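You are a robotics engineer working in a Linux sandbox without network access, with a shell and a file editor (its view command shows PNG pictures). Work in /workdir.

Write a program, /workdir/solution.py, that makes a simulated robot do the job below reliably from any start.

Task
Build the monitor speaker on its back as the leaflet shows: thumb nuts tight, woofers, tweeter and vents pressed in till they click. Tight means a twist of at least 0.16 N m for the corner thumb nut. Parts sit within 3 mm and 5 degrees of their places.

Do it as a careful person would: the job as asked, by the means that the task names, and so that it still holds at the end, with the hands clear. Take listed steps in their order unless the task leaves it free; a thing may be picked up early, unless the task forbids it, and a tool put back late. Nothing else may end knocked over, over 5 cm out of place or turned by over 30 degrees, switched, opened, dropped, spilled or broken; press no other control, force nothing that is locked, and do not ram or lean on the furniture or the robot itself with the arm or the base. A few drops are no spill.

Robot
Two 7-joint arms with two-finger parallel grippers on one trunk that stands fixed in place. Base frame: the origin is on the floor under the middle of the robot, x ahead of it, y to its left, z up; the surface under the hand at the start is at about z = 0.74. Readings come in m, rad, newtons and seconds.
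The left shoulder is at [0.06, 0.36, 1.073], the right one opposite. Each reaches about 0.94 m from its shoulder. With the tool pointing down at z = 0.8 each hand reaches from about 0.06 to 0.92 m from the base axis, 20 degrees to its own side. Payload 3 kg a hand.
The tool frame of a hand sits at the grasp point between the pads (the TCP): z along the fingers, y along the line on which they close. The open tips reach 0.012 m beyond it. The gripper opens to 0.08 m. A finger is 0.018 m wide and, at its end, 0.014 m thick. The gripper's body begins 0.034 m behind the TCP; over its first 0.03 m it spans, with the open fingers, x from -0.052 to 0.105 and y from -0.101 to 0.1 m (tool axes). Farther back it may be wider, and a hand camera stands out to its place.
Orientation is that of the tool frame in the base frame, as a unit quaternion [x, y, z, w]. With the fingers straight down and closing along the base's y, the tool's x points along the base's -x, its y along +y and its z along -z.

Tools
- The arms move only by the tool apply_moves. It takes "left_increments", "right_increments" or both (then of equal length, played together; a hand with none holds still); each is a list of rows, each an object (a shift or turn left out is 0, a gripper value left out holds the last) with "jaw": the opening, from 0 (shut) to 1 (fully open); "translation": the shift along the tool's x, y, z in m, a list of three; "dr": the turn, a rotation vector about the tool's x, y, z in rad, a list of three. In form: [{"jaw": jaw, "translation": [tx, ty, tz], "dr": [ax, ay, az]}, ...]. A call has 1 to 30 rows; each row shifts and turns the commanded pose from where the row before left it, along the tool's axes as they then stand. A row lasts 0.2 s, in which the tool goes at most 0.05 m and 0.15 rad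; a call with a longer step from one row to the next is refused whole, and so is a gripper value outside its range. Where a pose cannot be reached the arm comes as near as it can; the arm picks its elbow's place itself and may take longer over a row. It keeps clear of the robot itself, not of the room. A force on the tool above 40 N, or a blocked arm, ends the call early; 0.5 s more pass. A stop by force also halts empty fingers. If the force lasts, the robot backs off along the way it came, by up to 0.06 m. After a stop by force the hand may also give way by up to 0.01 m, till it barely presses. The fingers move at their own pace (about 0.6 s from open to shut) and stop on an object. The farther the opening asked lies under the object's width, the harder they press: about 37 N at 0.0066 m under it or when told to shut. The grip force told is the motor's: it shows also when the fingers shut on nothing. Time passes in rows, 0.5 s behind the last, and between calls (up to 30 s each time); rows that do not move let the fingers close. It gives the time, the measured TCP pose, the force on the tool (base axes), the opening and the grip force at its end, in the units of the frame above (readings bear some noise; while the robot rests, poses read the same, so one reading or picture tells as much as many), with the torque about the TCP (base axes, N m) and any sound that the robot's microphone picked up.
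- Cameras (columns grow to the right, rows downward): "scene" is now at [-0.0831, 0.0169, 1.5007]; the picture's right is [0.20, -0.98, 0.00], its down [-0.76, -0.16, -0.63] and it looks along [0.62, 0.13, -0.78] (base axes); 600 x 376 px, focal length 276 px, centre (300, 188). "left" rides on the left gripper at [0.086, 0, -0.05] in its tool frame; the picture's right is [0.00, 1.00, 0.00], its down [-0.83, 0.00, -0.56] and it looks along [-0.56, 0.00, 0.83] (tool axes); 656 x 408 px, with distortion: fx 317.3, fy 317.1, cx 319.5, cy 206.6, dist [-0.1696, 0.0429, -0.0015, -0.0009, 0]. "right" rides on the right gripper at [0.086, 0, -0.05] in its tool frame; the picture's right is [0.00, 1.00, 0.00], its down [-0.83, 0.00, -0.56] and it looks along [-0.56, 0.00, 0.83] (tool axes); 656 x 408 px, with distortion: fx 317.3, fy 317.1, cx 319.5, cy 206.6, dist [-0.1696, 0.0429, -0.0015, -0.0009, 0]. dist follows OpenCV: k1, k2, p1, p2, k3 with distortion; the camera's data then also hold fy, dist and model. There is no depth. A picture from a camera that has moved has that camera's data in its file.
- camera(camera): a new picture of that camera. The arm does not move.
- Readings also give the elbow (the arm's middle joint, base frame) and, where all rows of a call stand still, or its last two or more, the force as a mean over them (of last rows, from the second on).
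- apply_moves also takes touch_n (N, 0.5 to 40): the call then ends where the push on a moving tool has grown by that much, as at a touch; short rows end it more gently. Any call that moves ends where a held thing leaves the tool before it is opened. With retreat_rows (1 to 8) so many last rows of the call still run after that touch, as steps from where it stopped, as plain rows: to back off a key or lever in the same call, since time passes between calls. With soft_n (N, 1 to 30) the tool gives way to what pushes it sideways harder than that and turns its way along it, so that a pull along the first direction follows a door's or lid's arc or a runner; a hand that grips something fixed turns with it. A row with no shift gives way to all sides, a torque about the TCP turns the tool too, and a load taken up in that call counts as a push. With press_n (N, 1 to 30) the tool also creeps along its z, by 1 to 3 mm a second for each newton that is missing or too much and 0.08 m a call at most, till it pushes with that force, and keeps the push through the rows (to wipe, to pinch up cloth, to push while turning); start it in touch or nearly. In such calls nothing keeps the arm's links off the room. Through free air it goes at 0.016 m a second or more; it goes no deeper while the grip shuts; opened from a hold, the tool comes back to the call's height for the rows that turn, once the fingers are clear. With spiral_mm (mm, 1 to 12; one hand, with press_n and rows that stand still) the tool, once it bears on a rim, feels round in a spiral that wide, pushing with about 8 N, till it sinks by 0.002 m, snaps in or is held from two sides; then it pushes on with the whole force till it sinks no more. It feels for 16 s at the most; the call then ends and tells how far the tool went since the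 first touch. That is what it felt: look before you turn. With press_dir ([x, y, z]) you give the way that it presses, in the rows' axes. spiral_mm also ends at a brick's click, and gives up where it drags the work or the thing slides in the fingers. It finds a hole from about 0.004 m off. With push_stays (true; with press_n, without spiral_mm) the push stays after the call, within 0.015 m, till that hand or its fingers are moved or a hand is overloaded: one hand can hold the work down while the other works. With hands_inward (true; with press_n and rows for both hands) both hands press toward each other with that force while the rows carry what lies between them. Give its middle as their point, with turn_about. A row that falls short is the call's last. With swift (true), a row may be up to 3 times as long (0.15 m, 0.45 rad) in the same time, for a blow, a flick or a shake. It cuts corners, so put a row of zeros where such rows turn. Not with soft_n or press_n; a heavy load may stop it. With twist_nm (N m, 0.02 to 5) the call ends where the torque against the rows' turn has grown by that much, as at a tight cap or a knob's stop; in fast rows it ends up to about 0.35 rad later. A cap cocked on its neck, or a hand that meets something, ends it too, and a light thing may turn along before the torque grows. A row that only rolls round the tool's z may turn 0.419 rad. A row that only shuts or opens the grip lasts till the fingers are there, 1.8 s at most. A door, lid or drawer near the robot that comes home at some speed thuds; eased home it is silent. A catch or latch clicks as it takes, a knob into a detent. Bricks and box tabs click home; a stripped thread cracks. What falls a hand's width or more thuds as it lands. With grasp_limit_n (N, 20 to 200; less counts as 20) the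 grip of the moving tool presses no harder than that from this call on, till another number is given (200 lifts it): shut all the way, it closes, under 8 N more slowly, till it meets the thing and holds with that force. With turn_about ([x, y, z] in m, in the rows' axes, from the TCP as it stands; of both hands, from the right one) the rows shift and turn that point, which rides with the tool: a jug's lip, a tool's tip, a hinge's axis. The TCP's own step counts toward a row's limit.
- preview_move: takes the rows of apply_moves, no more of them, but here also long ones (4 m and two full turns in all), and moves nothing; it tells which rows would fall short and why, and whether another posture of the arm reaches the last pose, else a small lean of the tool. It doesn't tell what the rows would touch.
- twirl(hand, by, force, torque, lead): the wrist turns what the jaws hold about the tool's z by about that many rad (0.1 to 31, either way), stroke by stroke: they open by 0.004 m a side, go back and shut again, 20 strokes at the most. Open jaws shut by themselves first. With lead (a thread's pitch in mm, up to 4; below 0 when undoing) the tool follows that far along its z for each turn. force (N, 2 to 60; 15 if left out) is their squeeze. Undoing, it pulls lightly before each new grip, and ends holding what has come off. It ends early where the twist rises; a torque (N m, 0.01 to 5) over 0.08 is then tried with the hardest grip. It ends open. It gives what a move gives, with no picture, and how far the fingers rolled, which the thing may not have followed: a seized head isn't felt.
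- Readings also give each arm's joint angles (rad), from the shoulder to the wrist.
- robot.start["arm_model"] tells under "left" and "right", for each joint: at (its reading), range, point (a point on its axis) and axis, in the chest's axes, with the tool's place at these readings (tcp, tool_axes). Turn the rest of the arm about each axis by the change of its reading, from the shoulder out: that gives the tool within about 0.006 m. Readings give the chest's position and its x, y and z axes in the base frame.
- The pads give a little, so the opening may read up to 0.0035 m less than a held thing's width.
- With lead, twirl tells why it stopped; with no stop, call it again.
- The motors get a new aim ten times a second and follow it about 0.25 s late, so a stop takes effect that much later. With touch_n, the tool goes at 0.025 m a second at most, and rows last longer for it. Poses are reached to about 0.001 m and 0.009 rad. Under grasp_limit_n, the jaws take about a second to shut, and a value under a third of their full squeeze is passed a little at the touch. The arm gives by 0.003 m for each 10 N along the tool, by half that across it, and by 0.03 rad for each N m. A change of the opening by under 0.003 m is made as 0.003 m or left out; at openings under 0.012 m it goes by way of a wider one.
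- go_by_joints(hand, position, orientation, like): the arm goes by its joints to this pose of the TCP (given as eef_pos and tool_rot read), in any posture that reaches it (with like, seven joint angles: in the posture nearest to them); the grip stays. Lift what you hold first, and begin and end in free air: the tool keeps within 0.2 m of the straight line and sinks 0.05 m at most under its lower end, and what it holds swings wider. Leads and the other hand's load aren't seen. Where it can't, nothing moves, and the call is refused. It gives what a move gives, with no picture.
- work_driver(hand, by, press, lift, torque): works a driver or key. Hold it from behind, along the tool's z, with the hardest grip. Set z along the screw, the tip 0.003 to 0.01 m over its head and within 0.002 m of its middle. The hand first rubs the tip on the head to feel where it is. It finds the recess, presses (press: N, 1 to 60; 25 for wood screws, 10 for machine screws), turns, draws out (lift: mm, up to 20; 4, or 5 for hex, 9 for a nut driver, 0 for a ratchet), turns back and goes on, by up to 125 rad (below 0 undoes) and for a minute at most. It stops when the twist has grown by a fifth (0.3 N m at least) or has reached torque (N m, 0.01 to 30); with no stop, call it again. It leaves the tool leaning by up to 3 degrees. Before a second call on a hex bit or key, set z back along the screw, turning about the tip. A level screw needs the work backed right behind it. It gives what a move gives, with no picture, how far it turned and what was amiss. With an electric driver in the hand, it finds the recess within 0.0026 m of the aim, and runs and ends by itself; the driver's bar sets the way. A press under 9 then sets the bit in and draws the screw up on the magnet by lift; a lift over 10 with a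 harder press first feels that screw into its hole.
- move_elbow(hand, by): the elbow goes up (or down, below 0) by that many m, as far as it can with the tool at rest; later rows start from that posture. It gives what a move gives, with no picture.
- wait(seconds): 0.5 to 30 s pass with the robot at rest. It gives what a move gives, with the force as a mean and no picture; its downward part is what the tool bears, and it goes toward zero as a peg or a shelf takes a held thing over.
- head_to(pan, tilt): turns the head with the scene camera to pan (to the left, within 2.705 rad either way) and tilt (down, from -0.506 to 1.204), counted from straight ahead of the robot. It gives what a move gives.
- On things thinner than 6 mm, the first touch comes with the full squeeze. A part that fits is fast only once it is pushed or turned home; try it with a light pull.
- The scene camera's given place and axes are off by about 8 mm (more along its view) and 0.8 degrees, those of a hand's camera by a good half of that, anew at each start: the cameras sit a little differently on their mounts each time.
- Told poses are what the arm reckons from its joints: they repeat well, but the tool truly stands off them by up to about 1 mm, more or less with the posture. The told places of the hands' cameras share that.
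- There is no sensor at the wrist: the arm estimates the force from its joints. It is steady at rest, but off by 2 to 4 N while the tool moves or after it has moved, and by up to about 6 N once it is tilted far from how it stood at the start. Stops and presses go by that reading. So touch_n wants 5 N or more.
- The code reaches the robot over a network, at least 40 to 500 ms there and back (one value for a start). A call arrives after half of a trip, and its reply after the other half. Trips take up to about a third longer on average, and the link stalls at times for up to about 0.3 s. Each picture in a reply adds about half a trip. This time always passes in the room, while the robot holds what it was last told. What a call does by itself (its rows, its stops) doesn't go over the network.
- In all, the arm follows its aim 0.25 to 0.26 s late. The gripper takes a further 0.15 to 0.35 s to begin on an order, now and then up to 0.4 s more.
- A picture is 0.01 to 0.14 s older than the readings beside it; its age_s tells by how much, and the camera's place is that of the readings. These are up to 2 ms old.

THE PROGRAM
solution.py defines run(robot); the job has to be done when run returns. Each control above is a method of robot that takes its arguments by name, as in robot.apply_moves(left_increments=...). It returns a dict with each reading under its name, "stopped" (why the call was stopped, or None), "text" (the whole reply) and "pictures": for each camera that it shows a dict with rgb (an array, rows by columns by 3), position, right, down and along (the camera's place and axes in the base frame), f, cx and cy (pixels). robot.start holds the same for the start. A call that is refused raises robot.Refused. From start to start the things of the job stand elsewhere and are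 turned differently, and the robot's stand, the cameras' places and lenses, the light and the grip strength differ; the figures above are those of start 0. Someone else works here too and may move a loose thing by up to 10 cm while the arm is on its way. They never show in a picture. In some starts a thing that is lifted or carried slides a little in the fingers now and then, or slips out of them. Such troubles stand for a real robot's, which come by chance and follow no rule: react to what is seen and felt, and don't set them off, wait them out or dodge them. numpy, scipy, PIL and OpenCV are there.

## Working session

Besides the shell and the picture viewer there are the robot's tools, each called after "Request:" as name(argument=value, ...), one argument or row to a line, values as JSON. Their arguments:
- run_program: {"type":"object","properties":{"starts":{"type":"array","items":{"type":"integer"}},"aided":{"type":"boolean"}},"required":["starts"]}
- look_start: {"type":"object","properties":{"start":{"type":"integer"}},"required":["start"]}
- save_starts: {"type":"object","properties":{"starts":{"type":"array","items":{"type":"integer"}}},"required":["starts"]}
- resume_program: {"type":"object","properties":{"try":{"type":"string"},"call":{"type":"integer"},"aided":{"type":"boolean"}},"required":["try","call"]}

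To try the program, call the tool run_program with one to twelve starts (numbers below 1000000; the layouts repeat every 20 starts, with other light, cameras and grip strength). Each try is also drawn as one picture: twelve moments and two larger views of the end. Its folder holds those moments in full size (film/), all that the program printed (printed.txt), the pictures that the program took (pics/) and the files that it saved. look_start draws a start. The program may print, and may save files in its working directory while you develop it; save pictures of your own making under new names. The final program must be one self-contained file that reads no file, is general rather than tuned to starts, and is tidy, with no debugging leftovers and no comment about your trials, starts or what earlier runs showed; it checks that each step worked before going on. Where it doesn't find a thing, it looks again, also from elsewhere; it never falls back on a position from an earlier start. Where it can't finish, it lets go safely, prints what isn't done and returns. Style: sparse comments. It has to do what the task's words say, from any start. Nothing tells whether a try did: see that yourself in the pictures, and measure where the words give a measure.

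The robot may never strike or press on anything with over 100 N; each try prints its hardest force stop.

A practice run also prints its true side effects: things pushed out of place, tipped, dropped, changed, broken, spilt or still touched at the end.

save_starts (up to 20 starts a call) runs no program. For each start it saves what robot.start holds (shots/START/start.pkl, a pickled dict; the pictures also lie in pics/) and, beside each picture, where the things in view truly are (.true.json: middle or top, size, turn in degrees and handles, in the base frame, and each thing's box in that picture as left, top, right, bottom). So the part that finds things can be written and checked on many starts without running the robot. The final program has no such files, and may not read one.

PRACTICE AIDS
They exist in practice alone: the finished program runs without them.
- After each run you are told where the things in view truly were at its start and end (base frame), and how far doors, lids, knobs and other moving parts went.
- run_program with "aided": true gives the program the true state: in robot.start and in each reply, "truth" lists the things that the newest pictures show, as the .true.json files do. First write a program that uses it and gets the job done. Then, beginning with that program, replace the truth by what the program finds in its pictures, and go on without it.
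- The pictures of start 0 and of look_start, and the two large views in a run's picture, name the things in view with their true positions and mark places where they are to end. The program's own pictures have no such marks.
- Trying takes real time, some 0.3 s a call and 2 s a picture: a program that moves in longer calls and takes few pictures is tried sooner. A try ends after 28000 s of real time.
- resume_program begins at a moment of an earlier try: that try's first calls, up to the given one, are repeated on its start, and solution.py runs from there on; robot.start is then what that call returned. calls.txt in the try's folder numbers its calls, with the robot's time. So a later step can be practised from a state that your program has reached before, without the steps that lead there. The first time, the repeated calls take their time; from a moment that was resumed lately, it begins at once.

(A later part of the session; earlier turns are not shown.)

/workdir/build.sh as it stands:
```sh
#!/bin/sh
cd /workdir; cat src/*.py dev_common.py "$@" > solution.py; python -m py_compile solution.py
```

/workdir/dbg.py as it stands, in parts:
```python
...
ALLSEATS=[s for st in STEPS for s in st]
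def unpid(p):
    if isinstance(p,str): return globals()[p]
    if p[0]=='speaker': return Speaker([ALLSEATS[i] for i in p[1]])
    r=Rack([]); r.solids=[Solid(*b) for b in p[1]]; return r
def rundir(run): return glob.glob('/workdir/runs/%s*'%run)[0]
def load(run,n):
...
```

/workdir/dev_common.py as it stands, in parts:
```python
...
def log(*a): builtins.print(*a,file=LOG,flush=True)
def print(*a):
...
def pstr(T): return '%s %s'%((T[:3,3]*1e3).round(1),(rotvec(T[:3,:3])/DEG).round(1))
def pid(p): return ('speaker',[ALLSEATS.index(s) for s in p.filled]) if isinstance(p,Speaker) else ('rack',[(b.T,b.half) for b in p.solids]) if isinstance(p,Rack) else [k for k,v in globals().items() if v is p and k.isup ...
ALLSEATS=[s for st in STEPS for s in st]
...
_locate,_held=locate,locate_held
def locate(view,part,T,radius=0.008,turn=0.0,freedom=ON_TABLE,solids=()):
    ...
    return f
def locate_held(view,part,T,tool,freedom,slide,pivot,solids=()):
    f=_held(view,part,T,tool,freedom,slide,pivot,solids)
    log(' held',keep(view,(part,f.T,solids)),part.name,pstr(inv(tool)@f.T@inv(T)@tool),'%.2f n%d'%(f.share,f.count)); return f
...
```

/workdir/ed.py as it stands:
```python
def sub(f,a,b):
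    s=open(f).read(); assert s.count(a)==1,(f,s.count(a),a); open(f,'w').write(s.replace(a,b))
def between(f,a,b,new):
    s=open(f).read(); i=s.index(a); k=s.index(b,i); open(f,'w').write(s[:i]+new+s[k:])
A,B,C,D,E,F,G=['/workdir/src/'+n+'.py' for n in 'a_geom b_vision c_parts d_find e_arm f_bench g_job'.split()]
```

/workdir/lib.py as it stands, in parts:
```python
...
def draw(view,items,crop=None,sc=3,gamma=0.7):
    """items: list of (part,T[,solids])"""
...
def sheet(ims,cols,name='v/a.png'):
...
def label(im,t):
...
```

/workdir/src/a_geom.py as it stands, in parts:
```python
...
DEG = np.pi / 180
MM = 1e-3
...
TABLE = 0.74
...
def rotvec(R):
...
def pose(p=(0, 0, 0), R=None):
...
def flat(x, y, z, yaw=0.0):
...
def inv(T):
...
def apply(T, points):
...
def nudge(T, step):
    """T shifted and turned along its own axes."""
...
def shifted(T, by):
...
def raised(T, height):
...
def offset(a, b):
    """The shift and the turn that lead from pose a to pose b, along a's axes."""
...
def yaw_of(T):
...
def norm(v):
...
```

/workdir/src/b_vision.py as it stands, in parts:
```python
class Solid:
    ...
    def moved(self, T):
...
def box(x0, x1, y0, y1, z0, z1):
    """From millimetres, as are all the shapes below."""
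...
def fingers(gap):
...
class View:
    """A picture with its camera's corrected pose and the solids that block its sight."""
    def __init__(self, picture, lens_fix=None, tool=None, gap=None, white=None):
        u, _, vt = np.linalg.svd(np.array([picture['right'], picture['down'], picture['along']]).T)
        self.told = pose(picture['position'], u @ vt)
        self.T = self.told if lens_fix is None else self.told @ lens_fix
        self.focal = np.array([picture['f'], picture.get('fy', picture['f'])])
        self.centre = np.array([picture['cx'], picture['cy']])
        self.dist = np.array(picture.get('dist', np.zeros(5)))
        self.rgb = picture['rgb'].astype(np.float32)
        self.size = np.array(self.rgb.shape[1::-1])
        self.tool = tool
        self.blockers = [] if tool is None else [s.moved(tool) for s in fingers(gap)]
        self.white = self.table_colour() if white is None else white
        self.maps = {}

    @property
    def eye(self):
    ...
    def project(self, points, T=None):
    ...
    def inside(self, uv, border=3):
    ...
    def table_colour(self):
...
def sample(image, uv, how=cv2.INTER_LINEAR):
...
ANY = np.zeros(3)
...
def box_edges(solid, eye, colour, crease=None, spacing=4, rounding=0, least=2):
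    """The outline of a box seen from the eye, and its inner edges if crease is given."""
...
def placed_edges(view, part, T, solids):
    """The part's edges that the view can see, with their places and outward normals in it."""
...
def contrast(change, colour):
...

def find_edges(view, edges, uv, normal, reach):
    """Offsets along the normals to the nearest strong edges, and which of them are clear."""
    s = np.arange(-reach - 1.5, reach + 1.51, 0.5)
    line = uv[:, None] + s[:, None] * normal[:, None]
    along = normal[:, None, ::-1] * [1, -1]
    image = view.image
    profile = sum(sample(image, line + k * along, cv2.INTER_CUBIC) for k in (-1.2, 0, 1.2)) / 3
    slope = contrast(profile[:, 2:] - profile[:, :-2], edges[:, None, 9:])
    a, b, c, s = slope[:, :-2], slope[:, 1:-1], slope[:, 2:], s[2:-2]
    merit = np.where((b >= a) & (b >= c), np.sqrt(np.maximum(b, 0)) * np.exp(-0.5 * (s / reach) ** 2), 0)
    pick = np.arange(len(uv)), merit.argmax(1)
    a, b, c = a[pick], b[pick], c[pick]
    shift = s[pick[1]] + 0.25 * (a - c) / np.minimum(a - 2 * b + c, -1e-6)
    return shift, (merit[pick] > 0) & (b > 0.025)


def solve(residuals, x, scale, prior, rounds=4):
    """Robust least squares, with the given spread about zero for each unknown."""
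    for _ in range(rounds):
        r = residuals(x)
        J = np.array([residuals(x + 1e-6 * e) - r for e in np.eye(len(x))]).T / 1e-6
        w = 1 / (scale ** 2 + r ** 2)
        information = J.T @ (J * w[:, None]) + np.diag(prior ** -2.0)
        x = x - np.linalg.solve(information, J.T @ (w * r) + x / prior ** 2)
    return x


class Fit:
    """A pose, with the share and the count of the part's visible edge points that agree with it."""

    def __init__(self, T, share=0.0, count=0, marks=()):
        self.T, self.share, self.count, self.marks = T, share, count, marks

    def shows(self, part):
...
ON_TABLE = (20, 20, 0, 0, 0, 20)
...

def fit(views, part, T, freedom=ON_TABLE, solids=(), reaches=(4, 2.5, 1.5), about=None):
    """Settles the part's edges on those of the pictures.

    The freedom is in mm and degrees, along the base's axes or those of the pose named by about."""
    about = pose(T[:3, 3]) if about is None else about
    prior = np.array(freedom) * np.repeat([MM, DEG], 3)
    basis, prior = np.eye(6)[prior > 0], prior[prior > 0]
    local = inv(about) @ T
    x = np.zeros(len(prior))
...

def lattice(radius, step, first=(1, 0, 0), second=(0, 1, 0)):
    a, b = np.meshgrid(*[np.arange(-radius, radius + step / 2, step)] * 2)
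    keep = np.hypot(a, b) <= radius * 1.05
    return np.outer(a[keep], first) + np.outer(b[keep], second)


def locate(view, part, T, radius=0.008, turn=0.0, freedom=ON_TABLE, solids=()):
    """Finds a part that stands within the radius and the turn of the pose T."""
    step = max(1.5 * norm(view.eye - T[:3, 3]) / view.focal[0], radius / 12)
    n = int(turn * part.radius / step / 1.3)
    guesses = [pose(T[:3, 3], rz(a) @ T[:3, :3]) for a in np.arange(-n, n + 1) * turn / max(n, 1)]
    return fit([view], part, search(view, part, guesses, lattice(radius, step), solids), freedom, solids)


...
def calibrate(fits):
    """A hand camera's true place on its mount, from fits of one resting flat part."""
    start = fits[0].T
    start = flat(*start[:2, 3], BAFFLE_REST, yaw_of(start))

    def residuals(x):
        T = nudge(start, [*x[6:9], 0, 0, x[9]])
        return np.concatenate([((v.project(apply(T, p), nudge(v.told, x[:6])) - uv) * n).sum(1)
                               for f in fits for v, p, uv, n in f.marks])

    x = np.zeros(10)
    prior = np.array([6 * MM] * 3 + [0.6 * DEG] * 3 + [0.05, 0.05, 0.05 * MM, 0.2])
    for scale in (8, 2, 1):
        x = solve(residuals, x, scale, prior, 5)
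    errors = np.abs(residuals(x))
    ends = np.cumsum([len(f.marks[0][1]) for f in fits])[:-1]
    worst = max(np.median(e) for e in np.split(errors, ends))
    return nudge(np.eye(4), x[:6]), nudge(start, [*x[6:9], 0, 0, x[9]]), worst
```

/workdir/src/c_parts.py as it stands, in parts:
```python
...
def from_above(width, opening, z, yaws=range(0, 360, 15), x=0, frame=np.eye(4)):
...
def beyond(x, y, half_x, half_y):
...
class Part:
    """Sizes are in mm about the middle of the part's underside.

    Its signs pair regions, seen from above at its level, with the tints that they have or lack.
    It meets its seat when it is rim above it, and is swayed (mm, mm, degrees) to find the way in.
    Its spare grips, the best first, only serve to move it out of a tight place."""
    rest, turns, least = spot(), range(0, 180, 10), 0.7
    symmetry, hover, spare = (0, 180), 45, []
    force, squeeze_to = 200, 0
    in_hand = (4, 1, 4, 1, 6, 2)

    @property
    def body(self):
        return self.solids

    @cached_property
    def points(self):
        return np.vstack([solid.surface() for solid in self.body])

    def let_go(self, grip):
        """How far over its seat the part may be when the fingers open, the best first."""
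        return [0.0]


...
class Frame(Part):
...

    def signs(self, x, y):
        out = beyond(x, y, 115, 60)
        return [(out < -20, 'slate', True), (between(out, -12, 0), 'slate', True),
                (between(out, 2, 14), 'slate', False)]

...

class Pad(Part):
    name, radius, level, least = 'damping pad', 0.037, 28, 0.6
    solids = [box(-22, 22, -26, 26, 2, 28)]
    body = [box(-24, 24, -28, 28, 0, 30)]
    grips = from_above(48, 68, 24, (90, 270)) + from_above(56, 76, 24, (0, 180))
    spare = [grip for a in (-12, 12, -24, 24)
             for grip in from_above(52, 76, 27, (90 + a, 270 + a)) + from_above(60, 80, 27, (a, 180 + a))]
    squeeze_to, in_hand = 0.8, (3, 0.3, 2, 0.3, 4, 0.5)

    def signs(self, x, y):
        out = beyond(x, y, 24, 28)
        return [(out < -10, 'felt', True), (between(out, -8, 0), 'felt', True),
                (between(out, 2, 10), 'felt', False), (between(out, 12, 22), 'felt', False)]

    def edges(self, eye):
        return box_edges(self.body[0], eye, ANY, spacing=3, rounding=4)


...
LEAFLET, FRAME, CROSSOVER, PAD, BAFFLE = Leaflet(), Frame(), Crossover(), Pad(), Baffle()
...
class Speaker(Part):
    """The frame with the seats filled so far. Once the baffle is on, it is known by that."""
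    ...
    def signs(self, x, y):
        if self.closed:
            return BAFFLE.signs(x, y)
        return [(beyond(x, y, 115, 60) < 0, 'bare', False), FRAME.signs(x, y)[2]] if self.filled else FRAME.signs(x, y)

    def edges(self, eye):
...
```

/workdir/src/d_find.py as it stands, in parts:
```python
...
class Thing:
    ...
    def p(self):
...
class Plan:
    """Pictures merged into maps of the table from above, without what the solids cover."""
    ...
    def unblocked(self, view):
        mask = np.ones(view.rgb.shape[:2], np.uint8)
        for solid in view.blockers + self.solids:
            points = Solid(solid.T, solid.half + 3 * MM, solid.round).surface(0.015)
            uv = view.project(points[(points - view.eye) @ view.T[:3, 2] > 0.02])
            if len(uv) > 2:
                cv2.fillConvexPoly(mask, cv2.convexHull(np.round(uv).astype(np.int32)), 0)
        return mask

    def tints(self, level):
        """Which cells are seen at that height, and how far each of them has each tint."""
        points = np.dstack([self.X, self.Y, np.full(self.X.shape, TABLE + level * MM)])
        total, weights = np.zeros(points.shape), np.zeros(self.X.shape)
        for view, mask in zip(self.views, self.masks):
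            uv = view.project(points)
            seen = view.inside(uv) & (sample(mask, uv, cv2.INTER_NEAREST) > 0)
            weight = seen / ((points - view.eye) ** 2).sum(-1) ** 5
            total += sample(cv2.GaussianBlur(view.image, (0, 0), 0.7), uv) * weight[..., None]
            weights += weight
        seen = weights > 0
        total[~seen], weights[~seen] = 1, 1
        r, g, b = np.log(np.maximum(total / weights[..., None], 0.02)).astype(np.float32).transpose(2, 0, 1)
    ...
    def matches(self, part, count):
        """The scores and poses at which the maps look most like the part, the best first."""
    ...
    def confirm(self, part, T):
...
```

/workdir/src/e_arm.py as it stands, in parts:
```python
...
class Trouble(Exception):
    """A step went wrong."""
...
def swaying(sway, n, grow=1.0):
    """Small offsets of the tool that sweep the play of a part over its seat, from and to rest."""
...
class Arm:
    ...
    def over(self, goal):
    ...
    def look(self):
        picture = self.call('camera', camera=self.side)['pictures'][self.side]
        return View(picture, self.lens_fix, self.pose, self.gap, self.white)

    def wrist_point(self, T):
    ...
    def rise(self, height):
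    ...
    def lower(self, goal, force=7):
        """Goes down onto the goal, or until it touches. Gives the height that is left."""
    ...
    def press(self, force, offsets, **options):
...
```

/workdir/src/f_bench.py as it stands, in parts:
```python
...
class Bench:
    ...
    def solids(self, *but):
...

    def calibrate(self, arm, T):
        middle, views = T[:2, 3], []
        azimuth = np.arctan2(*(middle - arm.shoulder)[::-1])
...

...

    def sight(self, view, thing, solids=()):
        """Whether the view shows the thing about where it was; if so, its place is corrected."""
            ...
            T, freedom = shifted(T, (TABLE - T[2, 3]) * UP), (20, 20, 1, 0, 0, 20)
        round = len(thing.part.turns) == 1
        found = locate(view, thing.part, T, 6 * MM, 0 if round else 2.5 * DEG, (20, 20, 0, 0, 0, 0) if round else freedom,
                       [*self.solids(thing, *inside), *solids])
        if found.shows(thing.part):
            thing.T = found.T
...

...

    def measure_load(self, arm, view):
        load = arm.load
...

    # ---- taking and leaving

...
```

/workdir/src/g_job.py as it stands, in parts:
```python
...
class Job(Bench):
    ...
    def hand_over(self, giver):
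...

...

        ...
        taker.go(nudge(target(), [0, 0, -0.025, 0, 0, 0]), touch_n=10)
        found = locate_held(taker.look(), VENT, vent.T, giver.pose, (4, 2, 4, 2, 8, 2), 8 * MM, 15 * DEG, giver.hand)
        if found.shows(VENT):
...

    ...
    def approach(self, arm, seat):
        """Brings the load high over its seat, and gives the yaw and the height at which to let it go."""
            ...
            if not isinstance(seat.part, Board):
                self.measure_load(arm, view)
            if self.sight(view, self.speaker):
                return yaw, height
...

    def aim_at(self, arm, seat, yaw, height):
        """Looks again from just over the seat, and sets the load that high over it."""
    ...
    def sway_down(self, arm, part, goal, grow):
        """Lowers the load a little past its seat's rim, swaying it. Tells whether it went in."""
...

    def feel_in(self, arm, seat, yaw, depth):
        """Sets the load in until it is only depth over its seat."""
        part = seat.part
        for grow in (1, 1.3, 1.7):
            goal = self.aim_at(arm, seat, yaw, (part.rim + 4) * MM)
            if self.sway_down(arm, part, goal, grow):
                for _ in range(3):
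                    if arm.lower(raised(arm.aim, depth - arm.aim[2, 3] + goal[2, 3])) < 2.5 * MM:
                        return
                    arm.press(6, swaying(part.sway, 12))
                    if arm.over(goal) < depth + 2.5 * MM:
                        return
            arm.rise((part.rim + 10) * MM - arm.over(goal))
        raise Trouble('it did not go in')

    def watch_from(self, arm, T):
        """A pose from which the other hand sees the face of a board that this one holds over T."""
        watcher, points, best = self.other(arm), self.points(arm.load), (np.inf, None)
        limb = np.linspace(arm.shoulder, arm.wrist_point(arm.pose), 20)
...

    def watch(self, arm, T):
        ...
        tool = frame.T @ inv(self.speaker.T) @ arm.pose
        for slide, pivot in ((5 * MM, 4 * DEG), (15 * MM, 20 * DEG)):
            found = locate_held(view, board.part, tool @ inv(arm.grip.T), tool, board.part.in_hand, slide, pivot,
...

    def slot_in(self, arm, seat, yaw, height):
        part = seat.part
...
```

View /workdir/v/a.png

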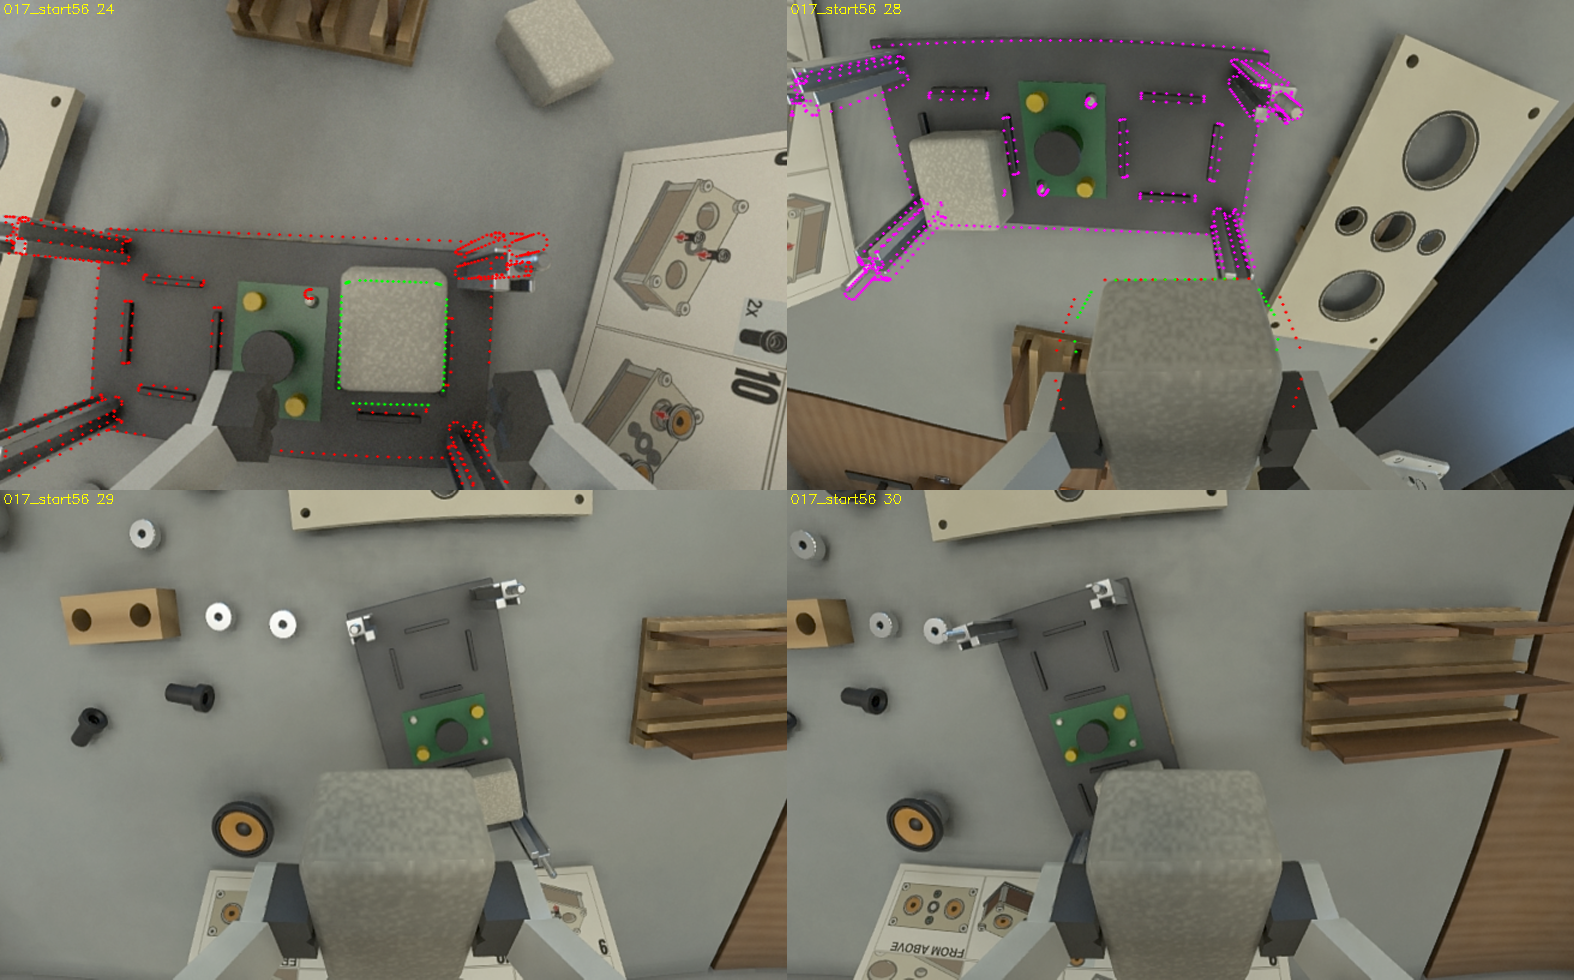

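```bash
cd /workdir && python - <<'X'
from ed import *
sub(B,'''        self.white = self.table_colour() if white is None else white
        self.maps = {}
''','''        self.carried = []
        self.white = self.table_colour() if white is None else white
''')
sub(B,'''    @property
    def image(self):
        """Colours relative to the table's, which is 1, 1, 1."""
        return self.rgb / self.white.astype(np.float32)
''','''    def image(self, blur=0.0):
        """Colours relative to the table's, which is 1, 1, 1."""
        rgb = cv2.GaussianBlur(self.rgb, (0, 0), blur) if blur > 0.3 else self.rgb
        return rgb / self.white.astype(np.float32)

    def grain(self, p):
        """The pixels that count as one at the point p: more than one where it is near."""
        return np.clip(0.5 * MM * self.focal[0] / norm(p - self.eye), 1, 2.5)
''')
sub(D,"cv2.GaussianBlur(view.image, (0, 0), 0.7)","view.image(0.7)")
sub(D,"view.blockers + self.solids:","view.blockers + view.carried + self.solids:")
between(B,"def find_edges","def solve",'''def find_edges(image, edges, uv, normal, reach):
    """Offsets along the normals to the nearest strong edges, and which of them are clear."""
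    s = np.arange(-reach - 1.5, reach + 1.51, 0.5)
    line = uv[:, None] + s[:, None] * normal[:, None]
    along = normal[:, None, ::-1] * [1, -1]
    profile = sum(sample(image, line + k * along, cv2.INTER_CUBIC) for k in (-1.2, 0, 1.2)) / 3
    slope = contrast(profile[:, 2:] - profile[:, :-2], edges[:, None, 9:])
    a, b, c, s = slope[:, :-2], slope[:, 1:-1], slope[:, 2:], s[2:-2]
    merit = np.where((b >= a) & (b >= c), np.sqrt(np.maximum(b, 0)) * np.exp(-0.5 * (s / reach) ** 2), 0)
    pick = np.arange(len(uv)), merit.argmax(1)
    a, b, c = a[pick], b[pick], c[pick]
    shift = s[pick[1]] + 0.25 * (a - c) / np.minimum(a - 2 * b + c, -1e-6)
    return shift, (merit[pick] > 0) & (b > 0.025)


''')
sub(B,"def __init__(self, T, share=0.0, count=0, marks=()):","def __init__(self, T, share=0.0, count=0, marks=None):")
between(B,"def fit(","def lattice",'''def fit(view, part, T, freedom=ON_TABLE, solids=(), about=None):
    """Settles the part's edges on those of the picture.

    The freedom is in mm and degrees, along the base's axes or those of the pose named by about."""
    about = pose(T[:3, 3]) if about is None else about
    prior = np.array(freedom) * np.repeat([MM, DEG], 3)
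    basis, prior = np.eye(6)[prior > 0], prior[prior > 0]
    local, grain = inv(about) @ T, view.grain(T[:3, 3])
    x, image = np.zeros(len(prior)), view.image(0.8 * (grain - 1) ** 0.5)

    def at(x):
        return nudge(about, x @ basis) @ local

    def residuals(x):
        return ((view.project(apply(at(x), points)) - marks) * across).sum(1) / grain

    for reach in (4, 2.5, 1.5):
        edges, uv, normal = placed_edges(view, part, at(x), solids)
        if len(edges) < 8:
            return Fit(T)
        shift, clear = find_edges(image, edges, uv, grain * normal, reach)
        points, marks, across = edges[clear, :3], (uv + grain * shift[:, None] * normal)[clear], normal[clear]
        if len(points) < 8:
            return Fit(T)
        x = solve(residuals, x, 0.25 * reach, prior)
    count = int((np.abs(residuals(x)) < 0.8).sum())
    return Fit(at(x), count / len(edges), count, (view, points, marks, across))


def search(view, part, guesses, shifts, solids=()):
    """The best match of the part's edges among the guessed poses, each tried at all the shifts."""
    grain = view.grain(guesses[0][:3, 3])
    best, image = (-1.0, guesses[0]), view.image(0.8 * (grain - 1) ** 0.5)
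    for T in guesses:
        edges, uv, normal = placed_edges(view, part, T, solids)
        if len(edges) < 8:
            continue
        keep = np.linspace(0, len(edges) - 1, min(len(edges), 160)).astype(int)
        edges, normal = edges[keep], 1.3 * grain * normal[keep]
        uv = view.project(apply(T, edges[:, :3]) + shifts[:, None])
        change = sample(image, uv + normal) - sample(image, uv - normal)
        score = (np.tanh(contrast(change, edges[:, 9:]) / 0.2) * view.inside(uv)).sum(1) / (len(edges) + 10)
        if score.max() > best[0]:
            best = score.max(), shifted(T, shifts[score.argmax()])
    return best[1]


''')
sub(B,"step = max(1.5 * norm(view.eye - T[:3, 3]) / view.focal[0], radius / 12)","step = max(1.5 * norm(view.eye - T[:3, 3]) / view.focal[0], 0.7 * MM, radius / 12)")
sub(B,"return fit([view], part, search(","return fit(view, part, search(")
between(B,"def locate_held","def calibrate",'''def locate_held(view, part, T, tool, freedom, solids=()):
    """Finds a part in the fingers. It counts as having slid from T only where that fits clearly better."""
    best = fit(view, part, T, freedom, solids, tool)
    for slide, pivot in ((4 * MM, 6 * DEG), (12 * MM, 24 * DEG)):
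        if best.share < 0.75:
            step = max(1.5 * norm(view.eye - tool[:3, 3]) / view.focal[0], 0.7 * MM, slide / 10)
            n = int(pivot * part.radius / step / 1.5)
            turns = np.arange(-n, n + 1) * pivot / max(n, 1)
            guesses = [nudge(tool, [0, 0, 0, 0, a, 0]) @ inv(tool) @ T for a in turns]
            guess = search(view, part, guesses, lattice(slide, step, tool[:3, 0], tool[:3, 2]), solids)
            found = fit(view, part, guess, freedom, solids, tool)
            if found.share > best.share + 0.1 and found.count > best.count:
                best = found
    return best


''')
sub(B,"for f in fits for v, p, uv, n in f.marks])","for v, p, uv, n in (f.marks for f in fits)])")
sub(B,"len(f.marks[0][1])","len(f.marks[1])")
sub(E,'''        return View(picture, self.lens_fix, self.pose, self.gap, self.white)
''','''        view = View(picture, self.lens_fix, self.pose, self.gap, self.white)
        view.carried = self.load.body if self.load else []
        return view
''')
sub(C,'''    def let_go(self, grip):
        """How far''','''    def as_held(self, grip, gap):
        return self

    def let_go(self, grip):
        """How far''')
between(C,"class Pad(Part)","    grips = from_above(48",'''class Pad(Part):
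    name, radius, level, least = 'damping pad', 0.037, 28, 0.6
''')
sub(C,'''4, 0.5)

    def signs(self, x, y):
        out = beyond(x, y, 24, 28)''','''4, 0.5)

    def __init__(self, x=24, y=28):
        self.block = box(-x, x, -y, y, 0, 30)
        self.solids = [box(2 - x, x - 2, 2 - y, y - 2, 2, 28)]

    @property
    def body(self):
        return [self.block]

    def as_held(self, grip, gap):
        half = gap / 2 / MM
        return Pad(x=half) if abs(grip.T[0, 1]) > 0.7 else Pad(y=half)

    def signs(self, x, y):
        out = beyond(x, y, 24, 28)''')
sub(C,"box_edges(self.body[0], eye, ANY, spacing=3, rounding=4)","box_edges(self.block, eye, ANY, spacing=3, rounding=4)")
sub('dev_common.py','''def locate_held(view,part,T,tool,freedom,slide,pivot,solids=()):
    f=_held(view,part,T,tool,freedom,slide,pivot,solids)''','''def locate_held(view,part,T,tool,freedom,solids=()):
    f=_held(view,part,T,tool,freedom,solids)''')
sub('dev_common.py',"if isinstance(p,Rack) else [k","if isinstance(p,Rack) else ('pad',p.block.half[:2]*1e3) if isinstance(p,Pad) and p is not PAD else [k")
sub('dbg.py',"    if p[0]=='speaker'","    if p[0]=='pad': return Pad(*p[1])\n    if p[0]=='speaker'")
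X
grep -n "\.image\b" src/*.py t_j2.py pfit.py | cut -c1-150
cat > t_h1.py <<'E'
from dbg import *
import re
ims=[]
def rel(v,T0,T): return offset(v.tool,T@inv(T0)@v.tool)*[1e3,1e3,1e3,57.3,57.3,57.3]
for run in ('017_start50','017_start56'):
    for l in open(rundir(run)+'/log.txt'):
        m=re.match(r' held (\d+) ',l)
        if not m or (run,m[1]) in [i[0] for i in ims]: continue
        v=load(run,m[1]); part=[i[0] for i in v.items if not isinstance(i[0],Speaker)][0]; T=[i[1] for i in v.items if i[0] is part][0]
        g=min(part.grips,key=lambda g:norm(rotvec((inv(T@g.T)@v.tool)[:3,:3])))
        T0=v.tool@inv(g.T); p=part.as_held(g,v.extra['gap']+float(sys.argv[1])*MM)
        f=locate_held(v,p,T0,v.tool,part.in_hand); print(run,m[1],part.name,'%.1f'%(v.extra['gap']*1e3),rel(v,T0,f.T),'%.2f'%f.share,f.count)
        ims.append(((run,m[1]),label(draw(v,[(p,f.T)],(190,180,450,408),1.5),m[1])))
sheet([i[1] for i in ims[-12:]],4)
E
python t_h1.py 0
```

```text
src/b_vision.py:276:    x, image = np.zeros(len(prior)), view.image(0.8 * (grain - 1) ** 0.5)
src/b_vision.py:300:    best, image = (-1.0, guesses[0]), view.image(0.8 * (grain - 1) ** 0.5)
src/d_find.py:54:            total += sample(view.image(0.7), uv) * weight[..., None]
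t_j2.py:8:        tot+=sample(v.image,uv)*w[...,None]; W+=w
017_start50 21 crossover board 25.7 [-0.11  0.33 -0.95 -0.18 -0.33 -0.02] 0.82 69
017_start50 22 crossover board 25.7 [ 0.73 -0.44 -1.2  -0.79 -2.5   0.59] 0.51 42
017_start50 24 crossover board 25.7 [ 0.86  0.34 -0.95  0.36  0.24  0.21] 0.83 70
017_start50 25 crossover board 25.7 [ 1.73  0.07 -1.31 -0.11 -2.1   0.93] 0.50 43
017_start50 27 crossover board 25.7 [ 0.26  0.12 -0.3  -0.06 -0.09  0.09] 0.82 69
017_start50 28 crossover board 25.7 [ 0.92 -0.25 -0.42 -1.2  -2.11  0.02] 0.52 44
017_start50 30 crossover board 25.7 [ 0.25  0.17 -0.89  0.11 -0.51  0.07] 0.86 72
017_start50 31 crossover board 25.7 [ 0.46  0.25 -0.95 -0.24 -2.22  0.84] 0.54 45
017_start50 33 crossover board 25.7 [ 0.84  0.38 -0.57 -0.    0.05 -0.06] 0.82 70
017_start50 34 crossover board 25.7 [ 0.93  0.87 -1.05 -0.   -0.73  0.33] 0.45 39
017_start50 36 crossover board 25.3 [ 0.36  0.49 -0.31 -0.07  0.3  -0.2 ] 0.84 71
017_start50 37 crossover board 25.3 [ 1.86  0.54 -0.96  0.43 -5.13  1.71] 0.50 42
017_start56 18 crossover board 25.7 [ 0.46 -0.17 -1.32 -0.12 -0.19  0.01] 0.78 65
017_start56 19 crossover board 25.7 [ 1.21 -1.23 -1.01 -0.93 -2.64 -0.26] 0.64 53
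017_start56 22 damping pad 38.6 [ 0.9  -0.06  1.31 -0.04  0.47  0.  ] 1.00 37
017_start56 23 damping pad 38.6 [ 1.03  0.14  0.72 -0.08  0.06  0.03] 1.00 37
017_start56 26 damping pad 36.7 [ 0.72 -0.42  0.74  0.14 -0.13 -0.21] 0.92 33
017_start56 28 damping pad 37.0 [-0.81  0.83 -0.56 -0.05 -1.03  0.02] 0.91 32
017_start56 43 damping pad 43.2 [ 1.23 -0.25 -0.35  0.02  0.82 -0.4 ] 0.97 31
017_start56 45 damping pad 38.3 [ 0.93  0.33  5.81 -0.06  0.86  0.28] 0.98 46
017_start56 56 damping pad 38.3 [1.   0.26 6.07 0.14 1.07 0.09] 0.94 44
017_start56 67 damping pad 38.3 [0.98 0.73 5.85 0.12 0.79 0.15] 0.87 41
017_start56 80 damping pad 37.8 [ 0.19  0.56 -0.65 -0.17 -0.11 -0.01] 0.94 32
```

View /workdir/v/a.png

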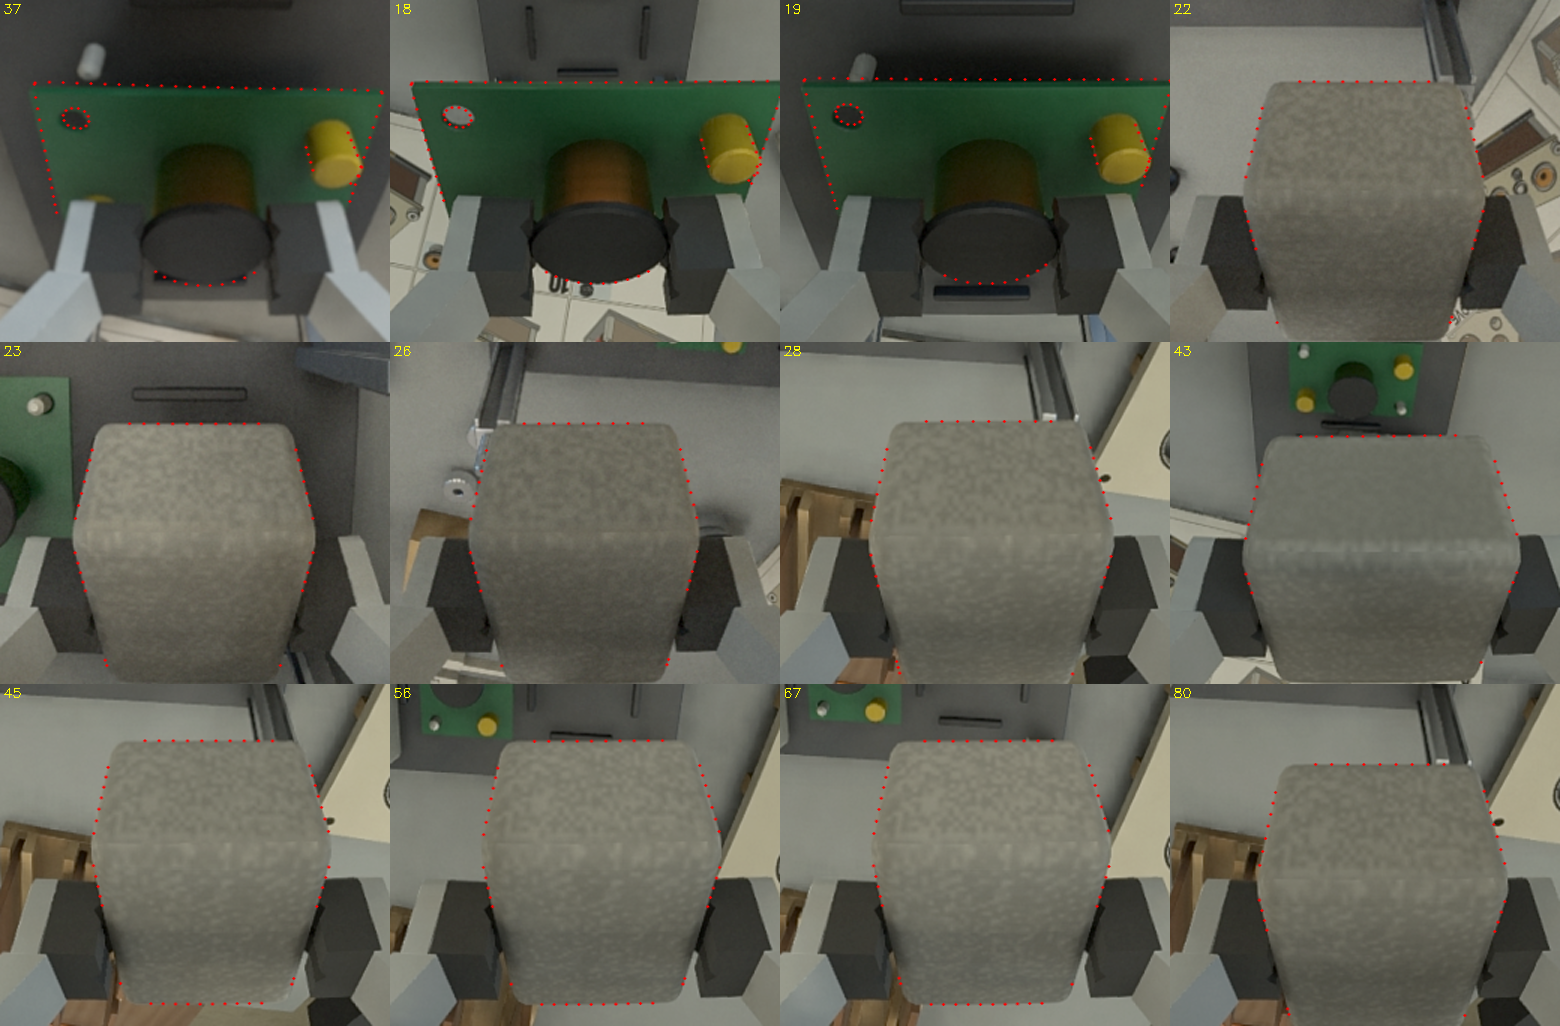

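```bash
cd /workdir && python - <<'X'
from ed import *
between(F,"    def measure_load","    # ---- taking",'''    def measure_load(self, arm, view, least):
        """Corrects how the load sits in the fingers, if enough of its edges agree."""
        load = arm.load
        found = locate_held(view, load.part.as_held(arm.grip, arm.gap), load.T, arm.pose, load.part.in_hand)
        if found.share > least and found.count >= 10:
            load.T, arm.grip = found.T, arm.grip.at(inv(found.T) @ arm.pose)

''')
between(F,"        round = len(","        if found.shows(thing.part):",'''        turn, solids = 2.5 * DEG, [*self.solids(thing, *inside), *solids]
        if len(thing.part.turns) == 1:
            turn, freedom = 0, (20, 20, 0, 0, 0, 0)
        found = locate(view, thing.part, T, 6 * MM, turn, freedom, solids)
        if found.share < thing.part.least + 0.12:
            wide = locate(view, thing.part, T, 18 * MM, 4 * turn, freedom, solids)
            found = wide if wide.share > found.share + 0.05 else found
''')
sub(F,"    def sight(self, view, thing, solids=()):","    def sight(self, view, thing):")
sub(F,"[*self.solids(thing, *inside), *solids]","self.solids(thing, *inside)")
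sub(G,"                self.measure_load(arm, view)\n            if","                self.measure_load(arm, view, 0.55)\n            if")
sub(G,"        self.measure_load(arm, view)\n        if not","        self.measure_load(arm, view, 0.72)\n        if not")
sub(G,"(4, 2, 4, 2, 8, 2), 8 * MM, 15 * DEG, giver.hand)","(4, 2, 4, 2, 8, 2), giver.hand)")
between(G,"        for slide, pivot in ((5 * MM, 4 * DEG)","    def slot_in",'''        found = locate_held(view, board.part, tool @ inv(arm.grip.T), tool, board.part.in_hand, arm.hand + frame.solids)
        if found.share > 0.5 and found.count >= 30:
            arm.grip = arm.grip.at(inv(found.T) @ tool)
            board.T = arm.pose @ inv(arm.grip.T)
        return apply(board.T, [[s * board.part.radius, 0, 0] for s in (-1, 1)])[:, 2] - T[2, 3]

''')
between(G,"    def feel_in","    def watch_from",'''    def feel_in(self, arm, seat, yaw, depth):
        """Sets the load in until it is only depth over its seat."""
        part = seat.part
        for grow in (1, 1.3, 1.7):
            if grow > 1:
                yaw, _ = self.approach(arm, seat)
            goal = self.aim_at(arm, seat, yaw, (part.rim + 4) * MM)
            if self.sway_down(arm, part, goal, grow):
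                for _ in range(3):
                    if arm.lower(raised(arm.aim, depth - arm.aim[2, 3] + goal[2, 3])) < 2.5 * MM:
                        return
                    arm.press(6, swaying(part.sway, 12))
                    if arm.over(goal) < depth + 2.5 * MM:
                        return
            arm.rise((part.rim + 10) * MM - arm.over(goal))
        raise Trouble('it did not go in')

''')
sub('t_j2.py','v.image,','v.image(),')
X
cat > t_h2.py <<'E'
from dbg import *
import time
run='017_start56'
V=[load(run,n) for n in range(29,39)]
for v in V:
    if v.extra['gap']<.05: v.carried=[PAD.block.moved(v.tool@inv(PAD.grips[0].T))]
S=Speaker(ALLSEATS[:2])
for views in (V[:2],V[2:]):
    P=Plan(views)
    for sc,T in P.matches(S,3):
        f=P.confirm(S,T); print('%.2f'%sc,T[:2,3],yaw_of(T)/DEG,f.T[:2,3],yaw_of(f.T)/DEG,f.share,f.count)
    print()
for n in (24,28):
    v=load(run,n); T=flat(.56,-.026,TABLE,18*DEG); t=time.time()
    f=locate(v,S,T,18*MM,10*DEG,(20,20,1,0,0,20)); print(f.T[:3,3]*1e3,yaw_of(f.T)/DEG,f.share,f.count,time.time()-t)
E
python t_h2.py
```

```text
0.98 [0.79 0.45] 0.0 [0.81 0.45] 0.421816059097858 0.47863247863247865 56
0.97 [0.53 0.28] 95.0 [0.51 0.27] 88.73866842111477 0.3426395939086294 135
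0.97 [0.73 0.43] 0.0 [0.73 0.45] 0.40325712187097423 0.43023255813953487 37

1.00 [0.49 0.5 ] 165.0 [0.48 0.51] 171.53161821761898 0.19521178637200737 106
1.00 [0.58 0.5 ] 165.0 [0.59 0.52] 163.27697841217469 0.23191094619666047 125
1.00 [0.3 0.6] 59.99999999999999 [0.29 0.59] 61.754549835576086 0.25316455696202533 140

[566.39 -30.7  739.77] 13.995421751904916 0.6770833333333334 390 1.1440680027008057
[564.67 -31.51 739.26] 14.271255805891379 0.6924050632911393 547 1.1378767490386963
```

```bash
cd /workdir && python - <<'X'
from ed import *
sub(C,'''        return [(beyond(x, y, 115, 60) < 0, 'bare', False), FRAME.signs(x, y)[2]] if self.filled else FRAME.signs(x, y)
''','''        if not self.filled:
            return FRAME.signs(x, y)
        floor = (beyond(x, y, 115, 60) < 0) & (beyond(np.abs(x) - 63, y, 28, 32) > 0)
        return [CROSSOVER.signs(x, y)[0], (floor, 'bare', False), FRAME.signs(x, y)[2]]
''')
X
python t_h2.py; ./build.sh
```

```text
0.51 [ 0.57 -0.03] 14.999999999999998 [ 0.56 -0.03] 14.190866349317897 0.5932415519399249 474
0.27 [0.85 0.61] 90.0 [0.86 0.61] 91.38814100098863 0.1328125 17
0.25 [0.78 0.62] 85.0 [0.82 0.61] 82.02130023115018 0.10833333333333334 13

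0.45 [ 0.57 -0.03] 14.999999999999998 [ 0.56 -0.03] 14.12653391899828 0.7154046997389034 548
0.27 [0.84 0.62] 90.0 [0.84 0.6 ] 88.82920639516001 0.2046783625730994 35
0.25 [0.98 0.49] 175.0 [1.   0.48] 176.06136406139862 0.23333333333333334 28

[566.39 -30.7  739.77] 13.995421751904916 0.6770833333333334 390 1.1802632808685303
[564.67 -31.51 739.26] 14.271255805891379 0.6924050632911393 547 1.213714838027954
```

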